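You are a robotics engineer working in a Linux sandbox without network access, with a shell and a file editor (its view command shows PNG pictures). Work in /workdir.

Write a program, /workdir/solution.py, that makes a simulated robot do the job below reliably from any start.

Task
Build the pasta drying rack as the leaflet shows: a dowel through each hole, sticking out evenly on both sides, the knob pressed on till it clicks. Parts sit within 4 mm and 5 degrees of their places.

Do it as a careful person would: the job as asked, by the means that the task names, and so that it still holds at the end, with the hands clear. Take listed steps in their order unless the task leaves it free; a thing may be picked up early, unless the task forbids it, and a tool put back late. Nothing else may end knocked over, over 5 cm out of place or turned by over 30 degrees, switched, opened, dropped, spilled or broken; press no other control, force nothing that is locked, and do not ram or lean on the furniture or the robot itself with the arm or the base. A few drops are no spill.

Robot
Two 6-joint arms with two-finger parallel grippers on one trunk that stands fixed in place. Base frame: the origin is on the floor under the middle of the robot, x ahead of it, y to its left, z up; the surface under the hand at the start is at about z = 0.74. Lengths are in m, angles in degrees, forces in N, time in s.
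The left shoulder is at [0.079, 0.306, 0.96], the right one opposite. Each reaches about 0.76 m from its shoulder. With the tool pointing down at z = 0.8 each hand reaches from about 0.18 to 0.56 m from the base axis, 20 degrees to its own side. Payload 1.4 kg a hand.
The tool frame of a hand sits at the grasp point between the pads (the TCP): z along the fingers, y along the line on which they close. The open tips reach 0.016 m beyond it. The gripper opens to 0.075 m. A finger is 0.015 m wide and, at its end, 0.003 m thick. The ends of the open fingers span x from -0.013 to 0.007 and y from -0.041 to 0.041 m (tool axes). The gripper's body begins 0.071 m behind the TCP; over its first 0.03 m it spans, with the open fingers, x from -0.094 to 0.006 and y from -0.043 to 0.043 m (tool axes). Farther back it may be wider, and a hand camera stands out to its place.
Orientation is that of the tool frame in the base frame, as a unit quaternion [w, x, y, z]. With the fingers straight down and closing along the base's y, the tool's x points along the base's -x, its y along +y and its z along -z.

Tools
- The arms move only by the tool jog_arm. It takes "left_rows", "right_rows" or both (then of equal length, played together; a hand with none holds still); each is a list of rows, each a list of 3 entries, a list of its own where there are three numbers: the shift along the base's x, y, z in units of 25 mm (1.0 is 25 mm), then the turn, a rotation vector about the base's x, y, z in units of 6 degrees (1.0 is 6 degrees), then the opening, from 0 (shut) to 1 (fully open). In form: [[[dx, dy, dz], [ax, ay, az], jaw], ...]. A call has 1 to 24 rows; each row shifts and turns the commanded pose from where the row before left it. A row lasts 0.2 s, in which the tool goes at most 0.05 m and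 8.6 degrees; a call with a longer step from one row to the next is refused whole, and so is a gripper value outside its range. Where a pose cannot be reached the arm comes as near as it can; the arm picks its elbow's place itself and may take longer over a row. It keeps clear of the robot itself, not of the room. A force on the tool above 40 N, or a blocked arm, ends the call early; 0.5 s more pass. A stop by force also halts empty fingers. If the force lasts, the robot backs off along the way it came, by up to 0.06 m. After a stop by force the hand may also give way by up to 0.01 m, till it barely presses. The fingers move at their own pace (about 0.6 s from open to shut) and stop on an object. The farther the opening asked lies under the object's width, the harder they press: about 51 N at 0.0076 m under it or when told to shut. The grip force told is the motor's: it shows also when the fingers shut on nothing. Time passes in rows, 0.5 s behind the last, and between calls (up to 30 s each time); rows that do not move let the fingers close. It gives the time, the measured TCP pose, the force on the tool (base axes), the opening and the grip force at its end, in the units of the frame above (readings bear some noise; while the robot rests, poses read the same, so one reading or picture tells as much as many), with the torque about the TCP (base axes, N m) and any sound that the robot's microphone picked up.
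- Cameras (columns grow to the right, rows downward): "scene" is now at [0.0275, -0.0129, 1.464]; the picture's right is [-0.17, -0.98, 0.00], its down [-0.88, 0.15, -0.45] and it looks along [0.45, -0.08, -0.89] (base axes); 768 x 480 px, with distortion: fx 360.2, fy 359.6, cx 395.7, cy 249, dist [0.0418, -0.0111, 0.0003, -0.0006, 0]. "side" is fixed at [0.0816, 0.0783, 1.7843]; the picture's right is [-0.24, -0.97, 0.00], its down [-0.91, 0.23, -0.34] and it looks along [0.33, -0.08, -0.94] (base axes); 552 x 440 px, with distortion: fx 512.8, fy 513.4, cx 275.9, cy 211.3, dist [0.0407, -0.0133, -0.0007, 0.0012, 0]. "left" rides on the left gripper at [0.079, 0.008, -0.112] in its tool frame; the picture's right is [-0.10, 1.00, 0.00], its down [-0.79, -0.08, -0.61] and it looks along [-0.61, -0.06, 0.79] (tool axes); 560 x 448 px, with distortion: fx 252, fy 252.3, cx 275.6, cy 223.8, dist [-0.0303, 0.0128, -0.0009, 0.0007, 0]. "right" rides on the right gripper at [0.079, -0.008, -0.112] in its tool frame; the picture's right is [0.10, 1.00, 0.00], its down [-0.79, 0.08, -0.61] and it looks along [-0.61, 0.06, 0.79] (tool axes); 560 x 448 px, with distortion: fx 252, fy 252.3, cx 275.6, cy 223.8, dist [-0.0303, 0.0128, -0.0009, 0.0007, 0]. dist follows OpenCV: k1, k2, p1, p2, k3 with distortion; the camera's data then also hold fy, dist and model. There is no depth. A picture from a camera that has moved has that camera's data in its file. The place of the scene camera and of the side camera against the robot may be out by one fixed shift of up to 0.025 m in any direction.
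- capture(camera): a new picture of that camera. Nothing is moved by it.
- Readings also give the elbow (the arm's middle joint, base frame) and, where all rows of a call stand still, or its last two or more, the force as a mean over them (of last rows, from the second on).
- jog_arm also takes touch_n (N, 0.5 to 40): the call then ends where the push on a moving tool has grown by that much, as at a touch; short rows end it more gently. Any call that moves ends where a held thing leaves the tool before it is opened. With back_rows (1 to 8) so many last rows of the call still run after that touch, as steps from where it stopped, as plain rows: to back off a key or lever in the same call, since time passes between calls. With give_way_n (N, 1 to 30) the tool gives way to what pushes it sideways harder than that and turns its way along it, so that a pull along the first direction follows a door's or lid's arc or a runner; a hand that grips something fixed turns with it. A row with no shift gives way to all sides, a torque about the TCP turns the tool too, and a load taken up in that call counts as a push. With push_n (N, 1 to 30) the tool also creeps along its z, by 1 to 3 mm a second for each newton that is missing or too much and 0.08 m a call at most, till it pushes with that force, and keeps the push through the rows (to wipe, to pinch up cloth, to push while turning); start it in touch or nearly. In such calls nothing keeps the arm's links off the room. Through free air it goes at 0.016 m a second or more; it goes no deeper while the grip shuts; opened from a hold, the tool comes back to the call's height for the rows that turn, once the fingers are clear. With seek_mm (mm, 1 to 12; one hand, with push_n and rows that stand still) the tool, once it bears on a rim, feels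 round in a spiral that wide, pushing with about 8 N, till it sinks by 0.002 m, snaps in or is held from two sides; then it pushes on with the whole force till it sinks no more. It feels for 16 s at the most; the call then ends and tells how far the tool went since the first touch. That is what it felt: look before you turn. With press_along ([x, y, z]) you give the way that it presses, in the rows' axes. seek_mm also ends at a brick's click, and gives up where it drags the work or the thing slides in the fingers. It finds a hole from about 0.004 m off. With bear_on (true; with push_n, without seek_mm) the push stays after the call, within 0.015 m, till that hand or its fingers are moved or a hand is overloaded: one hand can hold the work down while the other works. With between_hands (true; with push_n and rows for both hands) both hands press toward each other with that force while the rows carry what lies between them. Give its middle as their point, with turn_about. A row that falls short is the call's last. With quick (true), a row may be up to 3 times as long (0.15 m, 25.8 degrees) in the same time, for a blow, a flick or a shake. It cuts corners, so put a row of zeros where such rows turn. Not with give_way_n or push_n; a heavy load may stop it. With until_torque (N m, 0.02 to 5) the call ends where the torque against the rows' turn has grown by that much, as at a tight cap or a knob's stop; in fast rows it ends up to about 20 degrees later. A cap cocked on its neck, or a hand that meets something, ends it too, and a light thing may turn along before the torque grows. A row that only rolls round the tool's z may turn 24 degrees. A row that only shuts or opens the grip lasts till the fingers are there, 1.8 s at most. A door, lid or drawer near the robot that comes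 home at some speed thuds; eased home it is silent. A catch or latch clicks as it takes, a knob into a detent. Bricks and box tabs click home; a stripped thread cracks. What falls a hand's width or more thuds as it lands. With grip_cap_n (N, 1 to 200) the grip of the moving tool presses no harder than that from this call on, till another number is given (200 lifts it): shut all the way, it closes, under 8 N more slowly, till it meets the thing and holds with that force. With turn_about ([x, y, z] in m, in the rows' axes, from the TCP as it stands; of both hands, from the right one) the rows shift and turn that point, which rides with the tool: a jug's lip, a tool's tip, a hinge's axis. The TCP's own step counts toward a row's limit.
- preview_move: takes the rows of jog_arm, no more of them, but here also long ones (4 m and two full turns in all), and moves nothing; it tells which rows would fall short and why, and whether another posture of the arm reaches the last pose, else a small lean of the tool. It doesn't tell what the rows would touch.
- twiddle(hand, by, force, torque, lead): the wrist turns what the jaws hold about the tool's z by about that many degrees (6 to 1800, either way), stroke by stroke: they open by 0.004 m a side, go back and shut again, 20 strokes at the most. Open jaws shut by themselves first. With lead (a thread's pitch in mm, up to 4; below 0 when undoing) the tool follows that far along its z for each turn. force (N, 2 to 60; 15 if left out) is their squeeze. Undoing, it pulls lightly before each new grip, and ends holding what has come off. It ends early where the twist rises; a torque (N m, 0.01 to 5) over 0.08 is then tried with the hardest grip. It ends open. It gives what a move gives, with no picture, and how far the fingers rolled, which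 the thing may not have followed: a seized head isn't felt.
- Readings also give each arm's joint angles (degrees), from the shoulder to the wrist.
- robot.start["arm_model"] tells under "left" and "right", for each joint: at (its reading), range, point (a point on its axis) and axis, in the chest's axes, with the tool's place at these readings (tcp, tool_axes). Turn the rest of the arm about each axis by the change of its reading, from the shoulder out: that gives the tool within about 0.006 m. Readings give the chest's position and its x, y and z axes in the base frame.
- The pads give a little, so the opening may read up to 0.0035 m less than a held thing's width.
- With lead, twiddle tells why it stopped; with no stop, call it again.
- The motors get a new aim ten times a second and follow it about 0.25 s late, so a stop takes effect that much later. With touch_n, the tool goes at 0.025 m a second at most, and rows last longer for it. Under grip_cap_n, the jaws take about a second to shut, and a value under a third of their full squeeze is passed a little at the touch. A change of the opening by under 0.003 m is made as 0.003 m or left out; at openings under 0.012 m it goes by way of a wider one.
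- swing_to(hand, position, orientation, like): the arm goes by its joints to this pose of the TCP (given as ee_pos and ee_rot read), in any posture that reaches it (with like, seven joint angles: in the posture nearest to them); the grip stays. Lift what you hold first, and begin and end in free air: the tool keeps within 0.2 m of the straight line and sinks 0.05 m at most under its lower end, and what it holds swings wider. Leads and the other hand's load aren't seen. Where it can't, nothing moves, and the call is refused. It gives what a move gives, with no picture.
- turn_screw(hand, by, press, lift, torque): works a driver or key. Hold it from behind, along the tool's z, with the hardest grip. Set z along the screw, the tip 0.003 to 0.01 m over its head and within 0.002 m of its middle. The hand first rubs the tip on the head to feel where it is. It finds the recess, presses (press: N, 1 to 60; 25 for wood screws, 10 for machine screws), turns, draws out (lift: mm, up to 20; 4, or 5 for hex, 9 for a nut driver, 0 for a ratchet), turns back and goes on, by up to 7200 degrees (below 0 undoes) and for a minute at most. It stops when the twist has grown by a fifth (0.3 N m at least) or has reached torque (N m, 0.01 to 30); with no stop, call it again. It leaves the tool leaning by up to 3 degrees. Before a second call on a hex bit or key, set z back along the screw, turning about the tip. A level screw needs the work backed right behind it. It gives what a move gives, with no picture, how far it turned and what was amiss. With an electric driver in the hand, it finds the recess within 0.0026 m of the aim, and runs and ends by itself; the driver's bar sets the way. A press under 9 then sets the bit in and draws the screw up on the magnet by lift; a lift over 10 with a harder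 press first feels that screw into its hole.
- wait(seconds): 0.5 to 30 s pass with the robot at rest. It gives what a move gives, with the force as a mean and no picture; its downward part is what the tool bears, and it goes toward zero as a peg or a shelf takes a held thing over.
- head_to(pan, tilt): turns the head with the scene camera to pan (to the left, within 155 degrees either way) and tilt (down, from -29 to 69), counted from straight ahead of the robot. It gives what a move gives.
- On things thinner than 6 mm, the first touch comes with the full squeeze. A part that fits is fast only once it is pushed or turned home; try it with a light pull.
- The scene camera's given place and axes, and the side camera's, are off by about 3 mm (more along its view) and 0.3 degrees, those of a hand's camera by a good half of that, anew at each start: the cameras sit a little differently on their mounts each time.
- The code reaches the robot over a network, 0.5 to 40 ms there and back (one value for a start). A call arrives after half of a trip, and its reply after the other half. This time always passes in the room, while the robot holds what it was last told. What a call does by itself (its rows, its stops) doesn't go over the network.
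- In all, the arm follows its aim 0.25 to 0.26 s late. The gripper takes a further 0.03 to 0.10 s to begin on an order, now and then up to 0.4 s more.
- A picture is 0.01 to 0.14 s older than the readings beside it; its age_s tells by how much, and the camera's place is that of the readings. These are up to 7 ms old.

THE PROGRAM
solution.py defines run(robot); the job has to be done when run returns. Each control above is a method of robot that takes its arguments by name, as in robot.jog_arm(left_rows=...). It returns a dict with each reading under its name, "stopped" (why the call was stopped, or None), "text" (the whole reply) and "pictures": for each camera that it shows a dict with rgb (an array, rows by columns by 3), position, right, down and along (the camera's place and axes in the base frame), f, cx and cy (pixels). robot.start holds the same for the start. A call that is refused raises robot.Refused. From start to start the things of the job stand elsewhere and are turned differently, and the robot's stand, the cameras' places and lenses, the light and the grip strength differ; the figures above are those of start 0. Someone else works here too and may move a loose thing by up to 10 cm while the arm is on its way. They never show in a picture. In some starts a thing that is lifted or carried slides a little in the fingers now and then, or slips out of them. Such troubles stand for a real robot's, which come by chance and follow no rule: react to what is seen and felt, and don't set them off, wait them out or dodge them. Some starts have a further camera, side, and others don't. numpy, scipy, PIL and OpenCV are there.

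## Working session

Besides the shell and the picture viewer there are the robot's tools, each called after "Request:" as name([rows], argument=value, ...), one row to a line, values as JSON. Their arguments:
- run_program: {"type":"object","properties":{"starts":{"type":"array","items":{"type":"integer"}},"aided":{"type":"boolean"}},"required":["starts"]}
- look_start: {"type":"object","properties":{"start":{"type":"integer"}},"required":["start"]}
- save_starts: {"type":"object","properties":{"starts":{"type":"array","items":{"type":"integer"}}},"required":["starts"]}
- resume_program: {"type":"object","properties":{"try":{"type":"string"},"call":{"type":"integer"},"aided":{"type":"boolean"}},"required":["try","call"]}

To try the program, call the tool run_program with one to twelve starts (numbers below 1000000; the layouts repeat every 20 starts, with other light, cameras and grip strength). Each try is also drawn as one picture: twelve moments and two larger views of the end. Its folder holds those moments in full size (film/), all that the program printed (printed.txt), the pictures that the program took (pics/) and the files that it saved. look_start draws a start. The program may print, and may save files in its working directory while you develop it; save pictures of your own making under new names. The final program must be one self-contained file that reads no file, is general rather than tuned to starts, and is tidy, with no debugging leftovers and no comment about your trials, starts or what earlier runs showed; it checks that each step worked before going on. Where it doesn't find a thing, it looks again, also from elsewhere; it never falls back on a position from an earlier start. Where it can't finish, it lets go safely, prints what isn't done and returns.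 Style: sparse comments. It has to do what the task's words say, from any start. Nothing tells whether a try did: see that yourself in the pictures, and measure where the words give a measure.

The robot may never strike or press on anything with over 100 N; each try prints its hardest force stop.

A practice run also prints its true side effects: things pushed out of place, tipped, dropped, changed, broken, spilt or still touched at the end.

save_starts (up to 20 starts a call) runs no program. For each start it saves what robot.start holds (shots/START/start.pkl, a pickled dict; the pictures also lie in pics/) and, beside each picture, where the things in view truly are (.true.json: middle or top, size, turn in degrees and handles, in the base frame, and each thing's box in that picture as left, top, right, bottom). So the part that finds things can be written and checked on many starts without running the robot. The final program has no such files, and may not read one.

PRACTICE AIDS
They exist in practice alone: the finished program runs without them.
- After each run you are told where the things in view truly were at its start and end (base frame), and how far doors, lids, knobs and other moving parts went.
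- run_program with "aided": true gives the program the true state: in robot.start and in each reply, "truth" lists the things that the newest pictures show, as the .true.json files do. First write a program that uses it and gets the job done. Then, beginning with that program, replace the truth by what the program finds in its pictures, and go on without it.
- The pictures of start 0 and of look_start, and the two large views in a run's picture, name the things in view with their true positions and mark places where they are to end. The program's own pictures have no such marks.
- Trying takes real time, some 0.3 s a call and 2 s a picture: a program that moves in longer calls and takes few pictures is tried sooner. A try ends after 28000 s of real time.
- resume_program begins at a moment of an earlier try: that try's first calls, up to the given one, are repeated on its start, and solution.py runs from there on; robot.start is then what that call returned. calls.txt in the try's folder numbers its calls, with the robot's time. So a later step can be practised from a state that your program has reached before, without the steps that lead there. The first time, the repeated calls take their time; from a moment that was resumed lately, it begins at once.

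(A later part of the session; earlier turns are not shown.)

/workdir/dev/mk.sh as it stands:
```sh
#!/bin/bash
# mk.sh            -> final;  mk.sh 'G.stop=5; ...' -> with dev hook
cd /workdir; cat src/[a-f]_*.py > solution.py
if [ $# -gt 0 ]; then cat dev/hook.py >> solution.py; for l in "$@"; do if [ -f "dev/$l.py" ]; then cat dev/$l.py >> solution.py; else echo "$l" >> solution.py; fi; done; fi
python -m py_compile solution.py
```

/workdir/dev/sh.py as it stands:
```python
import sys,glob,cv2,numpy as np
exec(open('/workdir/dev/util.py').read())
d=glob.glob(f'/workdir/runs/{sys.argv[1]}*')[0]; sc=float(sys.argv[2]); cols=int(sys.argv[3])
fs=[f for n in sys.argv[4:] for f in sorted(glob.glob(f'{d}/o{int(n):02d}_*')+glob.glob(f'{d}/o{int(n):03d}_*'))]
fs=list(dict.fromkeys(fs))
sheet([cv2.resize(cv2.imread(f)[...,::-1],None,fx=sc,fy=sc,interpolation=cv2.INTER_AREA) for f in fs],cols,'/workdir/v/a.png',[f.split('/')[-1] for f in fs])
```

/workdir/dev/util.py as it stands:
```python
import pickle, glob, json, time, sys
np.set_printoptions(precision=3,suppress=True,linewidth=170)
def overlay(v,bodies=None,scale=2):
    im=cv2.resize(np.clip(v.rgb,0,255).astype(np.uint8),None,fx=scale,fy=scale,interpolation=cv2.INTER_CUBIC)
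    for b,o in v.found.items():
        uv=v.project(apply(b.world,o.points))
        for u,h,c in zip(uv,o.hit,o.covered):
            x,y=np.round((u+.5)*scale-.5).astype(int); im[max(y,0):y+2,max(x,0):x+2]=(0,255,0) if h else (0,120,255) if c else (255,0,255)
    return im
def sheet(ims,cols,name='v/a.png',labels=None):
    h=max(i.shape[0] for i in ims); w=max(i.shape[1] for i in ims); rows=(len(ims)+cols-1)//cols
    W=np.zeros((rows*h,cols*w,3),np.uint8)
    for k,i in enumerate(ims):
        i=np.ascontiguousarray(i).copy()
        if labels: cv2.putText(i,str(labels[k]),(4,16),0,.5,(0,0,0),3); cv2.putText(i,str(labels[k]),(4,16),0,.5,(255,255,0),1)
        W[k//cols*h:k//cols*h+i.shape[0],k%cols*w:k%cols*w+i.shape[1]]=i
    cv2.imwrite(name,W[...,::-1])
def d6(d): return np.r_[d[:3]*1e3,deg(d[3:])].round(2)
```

Request:
run_program(starts=[0], aided=true)

```text
start 0: the program ran to its end; ended at 292 s after 164 calls; force stops 0; side effects: none; picture: runs/026_start0/film.png
truly, at the start (base frame, m): rack foot middle [0.379, -0.183, 0.755], turned -179.0 degrees; rack post middle [0.394, -0.006, 0.754], turned -82.0 degrees; long dowel middle [0.431, 0.195, 0.757], turned -5.0 degrees; long dowel middle [0.427, 0.155, 0.757], turned -5.0 degrees; long dowel middle [0.377, -0.31, 0.757], turned -7.0 degrees; long dowel middle [0.372, -0.35, 0.757], turned -7.0 degrees; long dowel middle [0.424, 0.115, 0.757], turned -5.0 degrees; long dowel middle [0.421, 0.077, 0.757], turned -5.0 degrees; long dowel middle [0.367, -0.39, 0.757], turned -7.0 degrees; long dowel middle [0.362, -0.428, 0.757], turned -7.0 degrees; red knob middle [0.277, -0.078, 0.756], turned -175.0 degrees; short peppermint stick middle [0.32, 0.412, 0.769], turned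 -90.0 degrees; gingerbread man middle [0.295, 0.468, 0.778], turned -90.0 degrees; short peppermint stick middle [0.37, 0.412, 0.769], turned -90.0 degrees; fir tree cookie middle [0.345, 0.468, 0.779], turned -90.0 degrees; surfboard cookie middle [0.395, 0.468, 0.783], turned -90.0 degrees
truly, at the end (base frame, m): rack foot middle [0.409, -0.153, 0.755], turned -135.0 degrees; rack post middle [0.409, -0.153, 0.889], turned -135.0 degrees; long dowel middle [0.431, 0.194, 0.757], turned -5.0 degrees; long dowel middle [0.428, 0.155, 0.757], turned -5.0 degrees; long dowel middle [0.409, -0.153, 0.856], turned -45.0 degrees; long dowel middle [0.372, -0.35, 0.757], turned -7.0 degrees; long dowel middle [0.424, 0.115, 0.757], turned -5.0 degrees; long dowel middle [0.408, -0.153, 0.832], turned 43.0 degrees; long dowel middle [0.367, -0.39, 0.757], turned -7.0 degrees; long dowel middle [0.362, -0.429, 0.757], turned -7.0 degrees; red knob middle [0.277, -0.078, 0.756], turned -175.0 degrees; dowel rest middle [0.37, -0.37, 0.748], turned -97.0 degrees; leaflet middle [0.692, -0.081, 0.873], turned -90.0 degrees; dowel rest middle [0.426, 0.135, 0.748], turned -95.0 degrees; long peppermint stick middle [0.515, 0.296, 0.758], turned -90.0 degrees
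0.6  1.4 -0.1  0.1 -0. ] 
 205.2   see 29r d3 85/106 p 112/120 f 31/32 | moved [-0.1 -0.1  0.1 -0.  -0.   0.1] 
 206.5   see 30r d3 70/108 p 112/120 f 31/32 | moved [-0.2 -0.1 -0.2 -0.1  0.   0. ] 
 207.7   see 31r d3 80/108 p 113/121 f 31/32 | moved [-0.2  0.1 -0.5 -0.   0.  -0. ] 
 214.5   see 32r d3 64/100 p 108/120 f 31/32 | moved [ 0.2 -0.1 -0.1 -0.   0.  -0. ] 
 214.5  entered [97.9 93.9 -2.2 -0.3  0.8 -0.3]
 216.9   see 33r d3 70/98 p 109/115 f 32/32 | moved [-0.3  0.   0.6 -0.2  0.2 -0.1] 
 219.2   see 34r d3 82/104 p 99/108 f 31/32 | moved [ 0.1  1.7  0.1 -0.1  0.1 -0.1] 
 221.6   see 35r d3 73/86 p 97/108 f 31/32 | moved [ 0.2 -0.1  0.5 -0.3  0.3 -0. ] 
 223.9   see 36r d3 64/78 p 96/107 f 32/32 | moved [-0.  -0.  -0.1 -0.   0.  -0. ] 
 225.3   see 37r d3 65/78 p 97/106 f 32/32 | moved [-0.2  0.1 -0.1 -0.   0.  -0.1] 
 228.4   see 38r 39s d3 128/164 p 249/261 f 92/96 | moved [-1.2 -0.7 -0.7  1.1 -1.1 -0.9] 
 228.4  offset [1.17 1.13 0.01]
 228.4 checkpoint 9 call 122 cpu 30
 228.4 STEP 10 thread 1
 228.4  pick d0 right grasp 14 comfort 25 [ 384.84 -309.44  756.69]
 240.2   see 40r d0 49/53 | moved [ 0.5 -0.1  0.   0.   0.  -0.2] 
 241.6   see 41r d0 46/55 | moved [-0.   0.2  0.   0.   0.   0. ] 
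 246.8  held width 0.0088
 246.8  enter d0 right comfort 25 way [-0.69  0.72  0.  ]
 257.4   see 42l d0 69/76 p 161/179 f 26/26 | moved [1.  1.  0.6 0.4 0.3 0.1] 
 259.2   see 43l d0 62/70 p 163/178 f 26/26 | moved [0.1 0.1 0.1 0.  0.  0. ] 
 266.6   see 44l d0 88/98 p 77/81 f 69/72 | moved [ 0.3 -1.7 -0.5 -0.4 -0.3 -0.1] 
 268.5   see 45l d0 98/98 p 76/82 f 68/71 | moved [ 0.1 -0.1 -0.   0.   0.   0. ] 
 269.9   see 46l d0 91/92 p 77/81 f 67/70 | moved [-0. -0. -0. -0. -0. -0.] 
 271.2   see 47l d0 91/92 p 78/82 f 66/70 | moved [-0. -0. -0.  0.  0.  0.] 
 272.5   see 48l d0 92/92 p 77/82 f 68/70 | moved [ 0.  -0.  -0.1 -0.  -0.   0. ] 
 279.2   see 49l d0 87/88 p 80/82 f 68/70 | moved [-0. -0.  0.  0.  0.  0.] 
 279.2  entered [ 97.1 -96.7  -0.1   0.    0.6   0.3]
 281.6   see 50l d0 98/100 p 74/78 f 67/70 | moved [-1.7 -1.2 -0.2 -0.1 -0.1 -0.2] 
 283.9   see 51l d0 98/102 p 73/80 f 68/71 | moved [-0.7 -0.7  0.1 -0.  -0.   0.1] 
 286.3   see 52l d0 84/85 p 71/78 f 67/71 | moved [-0.2 -0.  -0.  -0.1 -0.1 -0. ] 
 288.4   see 53l d0 72/74 p 71/78 f 67/71 | moved [ 0.1  0.  -0.  -0.  -0.  -0. ] 
 291.9   see 54l 55s d0 151/158 p 189/211 f 127/134 | moved [-0.6 -0.5 -0.5 -0.1 -0.4 -0.1] 
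 291.9  offset [ 0.37 -0.37 -0.  ]
 291.9 checkpoint 10 call 164 cpu 34
```

```bash
cd /workdir; sed -n 7,62p runs/026_start0/printed.txt | cut -c1-170; dev/mk.sh 'G.skip=10; G.run="026"; G.verbose=False'
```

```text
   7.7 STEP 3 calibrate
  29.2   see 1l f 80/80 p 62/68 k 24/24 | moved [ 0.6 10.  -0.1  0.  -0.   0. ] 
  37.5   see 2l f 119/120 p 148/150 d3 75/80 d4 47/107 d5 77/100 | moved [-1.3 -2.   0.3 -0.   0.   0. ] ASTRAY d0 d1
  46.2   see 3l f 106/107 p 108/109 k 43/48 d0 24/33 d1 6/6 d2 31/31 d3 72/84 d6 23/23 d7 26/26 | moved [ 2.  1. -0.  0. -0. -0.] 
  53.5   see 4l f 97/97 p 111/111 k 46/48 d0 57/67 d1 10/19 d3 31/34 | moved [-0.5 -0.4  0.1 -0.   0.   0. ] 
  67.8   see 5r f 110/110 p 224/229 k 29/30 | moved [ 2.8  2.  -0.  -0.   0.   0.2] 
  70.7   see 6r f 101/101 p 148/156 k 4/10 d0 58/86 d1 22/34 d3 0/1 | moved [1.9 1.4 0.  0.  0.  0.1] 
  77.6   see 7r f 93/95 p 289/300 k 51/53 d0 0/2 d1 10/11 d2 40/46 d3 125/126 d4 11/17 d5 20/30 d6 77/80 d7 107/112 | moved [ 0.3  0.3 -0.1  0.  -0.  -0. ] 
  86.3   see 8r f 81/81 p 281/289 d2 30/47 d3 106/111 d6 52/60 d7 82/92 | moved [-0.5 -0.9 -0.   0.   0.   0. ] 
  86.3 checkpoint 3 call 30 cpu 19
  86.3 STEP 4 furnish
  93.5   see 9s f 105/109 p 108/108 k 48/48 d0 87/121 d1 92/122 d2 104/121 d3 104/122 d4 96/121 d5 70/121 d6 82/122 d7 107/121 | moved [-0.  -0.1 -0.  -0.  -0.  -0. ] 
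  93.5 checkpoint 4 call 33 cpu 20
  93.5 STEP 5 draw_post_near
  93.5 checkpoint 5 call 33 cpu 20
  93.5 STEP 6 place_foot
  93.5  pick f right grasp 2 comfort 20 [ 385.55 -182.3   740.12]
 102.3   see 10r f 91/93 | moved [ 1.3  0.8  0.   0.  -0.   0.1] 
 103.8   see 11r f 86/87 | moved [-0.  -0.2  0.  -0.  -0.  -0. ] 
 111.8  held width 0.0555
 111.8  put f [ 414.89 -150.56  740.  ]
 114.6   see 12r 13s f 115/131 | moved [-1.4 -1.5 -0.2  0.2  0.1  0.4] 
 120.7   see 14r f 92/93 | moved [-0.1  1.   0.2  0.   0.   0.1] 
 120.7  put off [-0.1  1.   0.2  0.   0.   0.1]
 120.7 checkpoint 6 call 52 cpu 24
 120.7 STEP 7 set_post
 120.7  pick p left grasp 10 comfort 19 [262.04 -24.78 753.93]
 131.4   see 15l p 114/114 | moved [-2.7  1.4  0.  -0.   0.   0.1] 
 133.1   see 16l p 103/103 | moved [ 0.2 -0.2 -0.  -0.   0.   0.1] 
 139.0  held width 0.0277
 139.0  enter p left comfort 19 way [-0.  0. -1.]
 147.1   see 17r p 209/241 f 83/84 | moved [-1.7  4.2 -1.7  0.8  0.1 -0.6] 
 148.5   see 18r p 220/249 f 85/86 | moved [-0.5 -0.6 -0.1 -0.  -0.1 -0. ] 
 153.1   see 19r p 146/155 f 102/105 | moved [-0.  -0.5 -0.4  0.   0.1 -0.1] 
 154.7   see 20r p 146/160 f 97/100 | moved [-0.7  0.   0.1  0.   0.1 -0. ] 
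 161.4   see 21r p 147/160 f 77/81 | moved [-1.7 -0.1  0.2 -0.   0.6 -0.1] 
 161.4  entered [-0.  -0.   7.3 -0.2  0.5 -0.1]
 163.1   see 22r p 150/165 f 79/81 | moved [-0.   0.1  0.1  0.1  0.2 -0.1] 
 167.6   see 23r p 160/181 f 76/81 | moved [ 0.6 -0.5  0.2 -0.1  0.  -0.3] 
 167.6 checkpoint 7 call 81 cpu 26
 167.6 STEP 8 clear_knob
 167.6 checkpoint 8 call 81 cpu 26
 167.6 STEP 9 thread 0
 167.6  pick d3 left grasp 15 comfort 18 [428.2   79.05 756.5 ]
 178.1   see 24l d3 44/49 | moved [-2.7  0.1 -0.   0.   0.   0. ] 
 179.6   see 25l d3 47/53 | moved [-0.2 -0.3 -0.   0.   0.  -0.1] 
 185.7  held width 0.0089
 185.7  enter d3 left comfort 18 way [-0.71 -0.7   0.  ]
 192.7   see 26r p 101/103 f 47/47 | moved [-0.1 -0.1  0.  -0.  -0.  -0. ] 
 194.3   see 27r p 99/103 f 47/47 | moved [ 0.  0. -0.  0. -0.  0.] 
 202.7   see 28r d3 80/112 p 114/125 f 31/32 | moved [-0.1  0.6  1.4 -0.1  0.1 -0. ] 
 205.2   see 29r d3 85/106 p 112/120 f 31/32 | moved [-0.1 -0.1  0.1 -0.  -0.   0.1] 
 206.5   see 30r d3 70/108 p 112/120 f 31/32 | moved [-0.2 -0.1 -0.2 -0.1  0.   0. ] 
 207.7   see 31r d3 80/108 p 113/121 f 31/32 | moved [-0.2  0.1 -0.5 -0.   0.  -0. ] 
 214.5   see 32r d3 64/100 p 108/120 f 31/32 | moved [ 0.2 -0.1 -0.1 -0.   0.  -0. ] 
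 214.5  entered [97.9 93.9 -2.2 -0.3  0.8 -0.3]
```

Request:
resume_program(try="026_start0", call=164, aided=true)

```text
start 0: the program ran to its end; ended at 372 s after 50 calls; force stops 0; side effects: none; picture: runs/027_start0/film.png
truly, at the start (base frame, m): rack foot middle [0.379, -0.183, 0.755], turned -179.0 degrees; rack post middle [0.394, -0.006, 0.754], turned -82.0 degrees; long dowel middle [0.431, 0.195, 0.757], turned -5.0 degrees; long dowel middle [0.427, 0.155, 0.757], turned -5.0 degrees; long dowel middle [0.377, -0.31, 0.757], turned -7.0 degrees; long dowel middle [0.372, -0.35, 0.757], turned -7.0 degrees; long dowel middle [0.424, 0.115, 0.757], turned -5.0 degrees; long dowel middle [0.421, 0.077, 0.757], turned -5.0 degrees; long dowel middle [0.367, -0.39, 0.757], turned -7.0 degrees; long dowel middle [0.362, -0.428, 0.757], turned -7.0 degrees; red knob middle [0.277, -0.078, 0.756], turned -175.0 degrees; short peppermint stick middle [0.32, 0.412, 0.769], turned -90.0 degrees; gingerbread man middle [0.295, 0.468, 0.778], turned -90.0 degrees; short peppermint stick middle [0.37, 0.412, 0.769], turned -90.0 degrees; fir tree cookie middle [0.345, 0.468, 0.779], turned -90.0 degrees; surfboard cookie middle [0.395, 0.468, 0.783], turned -90.0 degrees
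truly, at the end (base frame, m): rack foot middle [0.385, -0.18, 0.755], turned -135.0 degrees; rack post middle [0.385, -0.18, 0.889], turned -135.0 degrees; long dowel middle [0.431, 0.195, 0.757], turned -5.0 degrees; long dowel middle [0.427, 0.155, 0.757], turned -5.0 degrees; long dowel middle [0.385, -0.18, 0.856], turned -45.0 degrees; long dowel middle [0.372, -0.35, 0.757], turned -7.0 degrees; long dowel middle [0.465, -0.102, 0.876], turned 44.0 degrees; long dowel middle [0.385, -0.181, 0.832], turned 44.0 degrees; long dowel middle [0.367, -0.39, 0.757], turned -7.0 degrees; long dowel middle [0.362, -0.429, 0.757], turned -7.0 degrees; red knob middle [0.277, -0.078, 0.756], turned -175.0 degrees; gingerbread man middle [0.295, 0.468, 0.778], turned -90.0 degrees; fir tree cookie middle [0.345, 0.468, 0.779], turned -90.0 degrees; short peppermint stick middle [0.32, 0.412, 0.769], turned -90.0 degrees; cookie rack middle [0.345, 0.45, 0.747], turned -90.0 degrees; surfboard cookie middle [0.395, 0.468, 0.783], turned -90.0 degrees
 291.9 STEP 11 thread 2
 291.9  pick d7 left grasp 15 comfort 21 [429.88 117.38 757.33]
 309.4  held width 0.0089
 309.4  enter d7 left comfort 21 way [-0.71 -0.71 -0.  ]
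 340.2  entered [99.  98.1 -0.6 -2.4  0.8 -0.2]
 344.8   see 69r d7 62/78 f 0/5 | moved [ 1.   1.6 -0.7  0.1 -0.1 -0.1] ASTRAY p
 344.8   see 69r d7 62/78 f 0/5 | moved [ 0.   0.2  0.1 -0.   0.  -0. ] ASTRAY p
 348.5 TROUBLE the post is not where it was @ ['thread:1553', 'stroke:1537', 'confirm:1295']
 362.0   see 70s k 48/48 d1 92/122 d2 89/121 d4 92/121 d5 61/121 d6 80/122 | moved [-0.  0. -0.  0.  0.  0.] ASTRAY f
 362.0   find 70 missing []
 362.0 TROUBLE dowel 3 is not in the middle @ ['thread:1555']
 366.6   find 71 missing []
 366.6 TROUBLE dowel 3 is not in the middle @ ['thread:1555']
 369.2   find 72 missing []
 369.2 TROUBLE dowel 3 is not in the middle @ ['thread:1555']
 371.7   find 73 missing []
 371.7 TROUBLE dowel 3 is not in the middle @ ['thread:1555']
Not done: dowel 3 is not in the middle
```

```bash
cd /workdir; ls runs/027_start0/ | head -40; tail -52 runs/027_start0/calls.txt | head -5; python dev/sh.py 027 0.6 3 58 61 63 66 67 68 69 70
```

```text
calls.txt
film
film.png
o056_left.jpg
o057_left.jpg
o058_right.jpg
o059_right.jpg
o060_right.jpg
o061_right.jpg
o062_right.jpg
o063_right.jpg
o064_right.jpg
o065_right.jpg
o066_right.jpg
o067_right.jpg
o068_right.jpg
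o069_right.jpg
o070_scene.jpg
o071_scene.jpg
o072_scene.jpg
o073_scene.jpg
pics
printed.txt
solution.py
163 291.9 s capture
164 292.0 s capture
165 295.6 s jog_arm
166 300.9 s jog_arm
167 300.9 s capture
```

View /workdir/v/a.png

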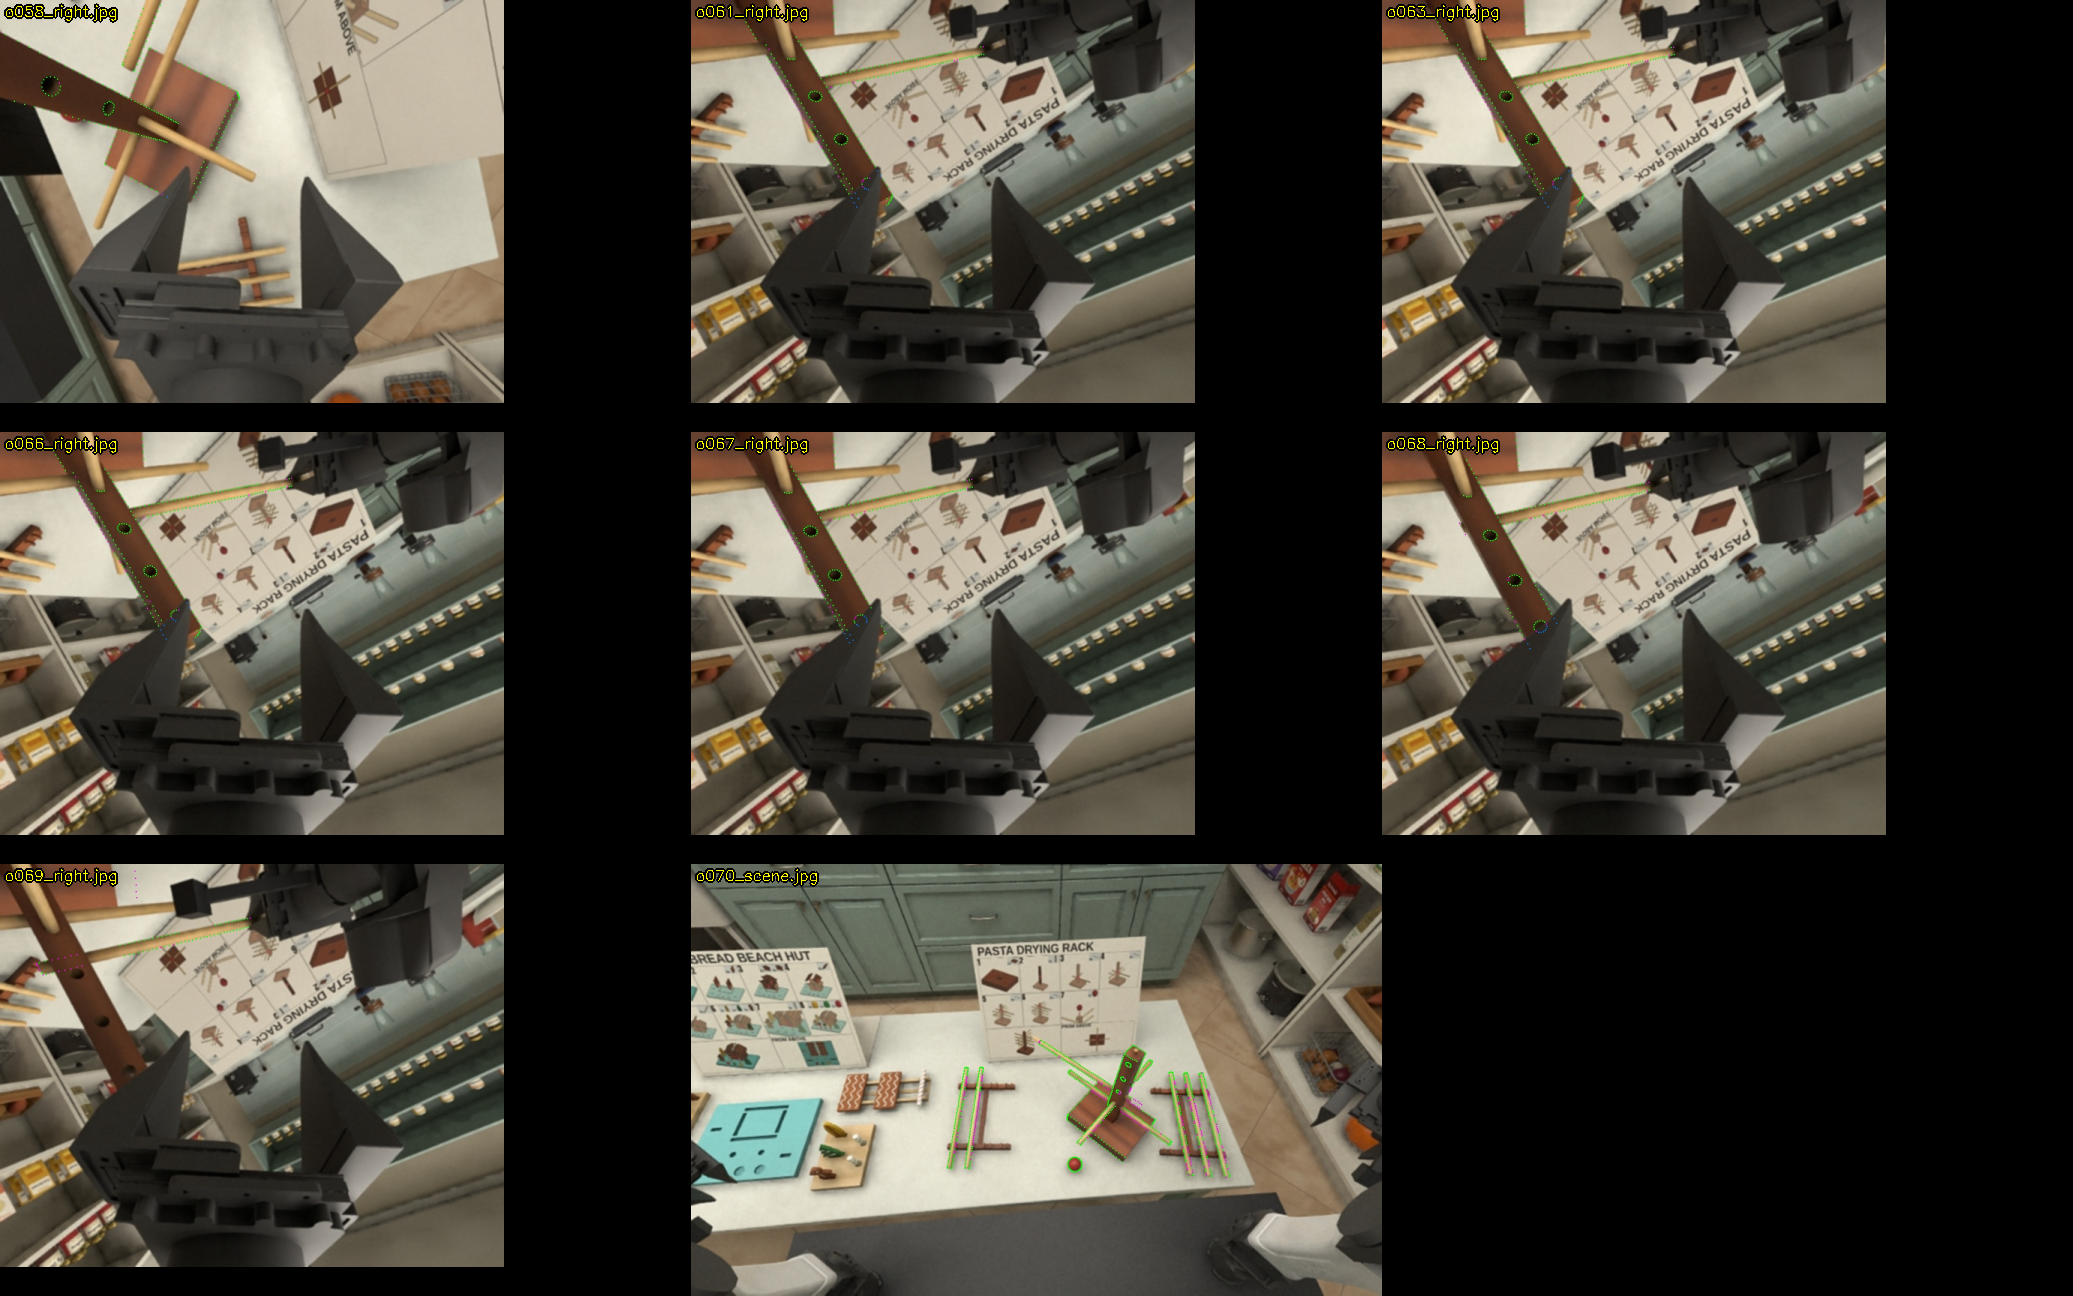

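```bash
cd /workdir; python dev/sh.py 026 0.55 4 12 17 19 24 26 28 37 38 42 44 53 54
```

```text
(no output)
```

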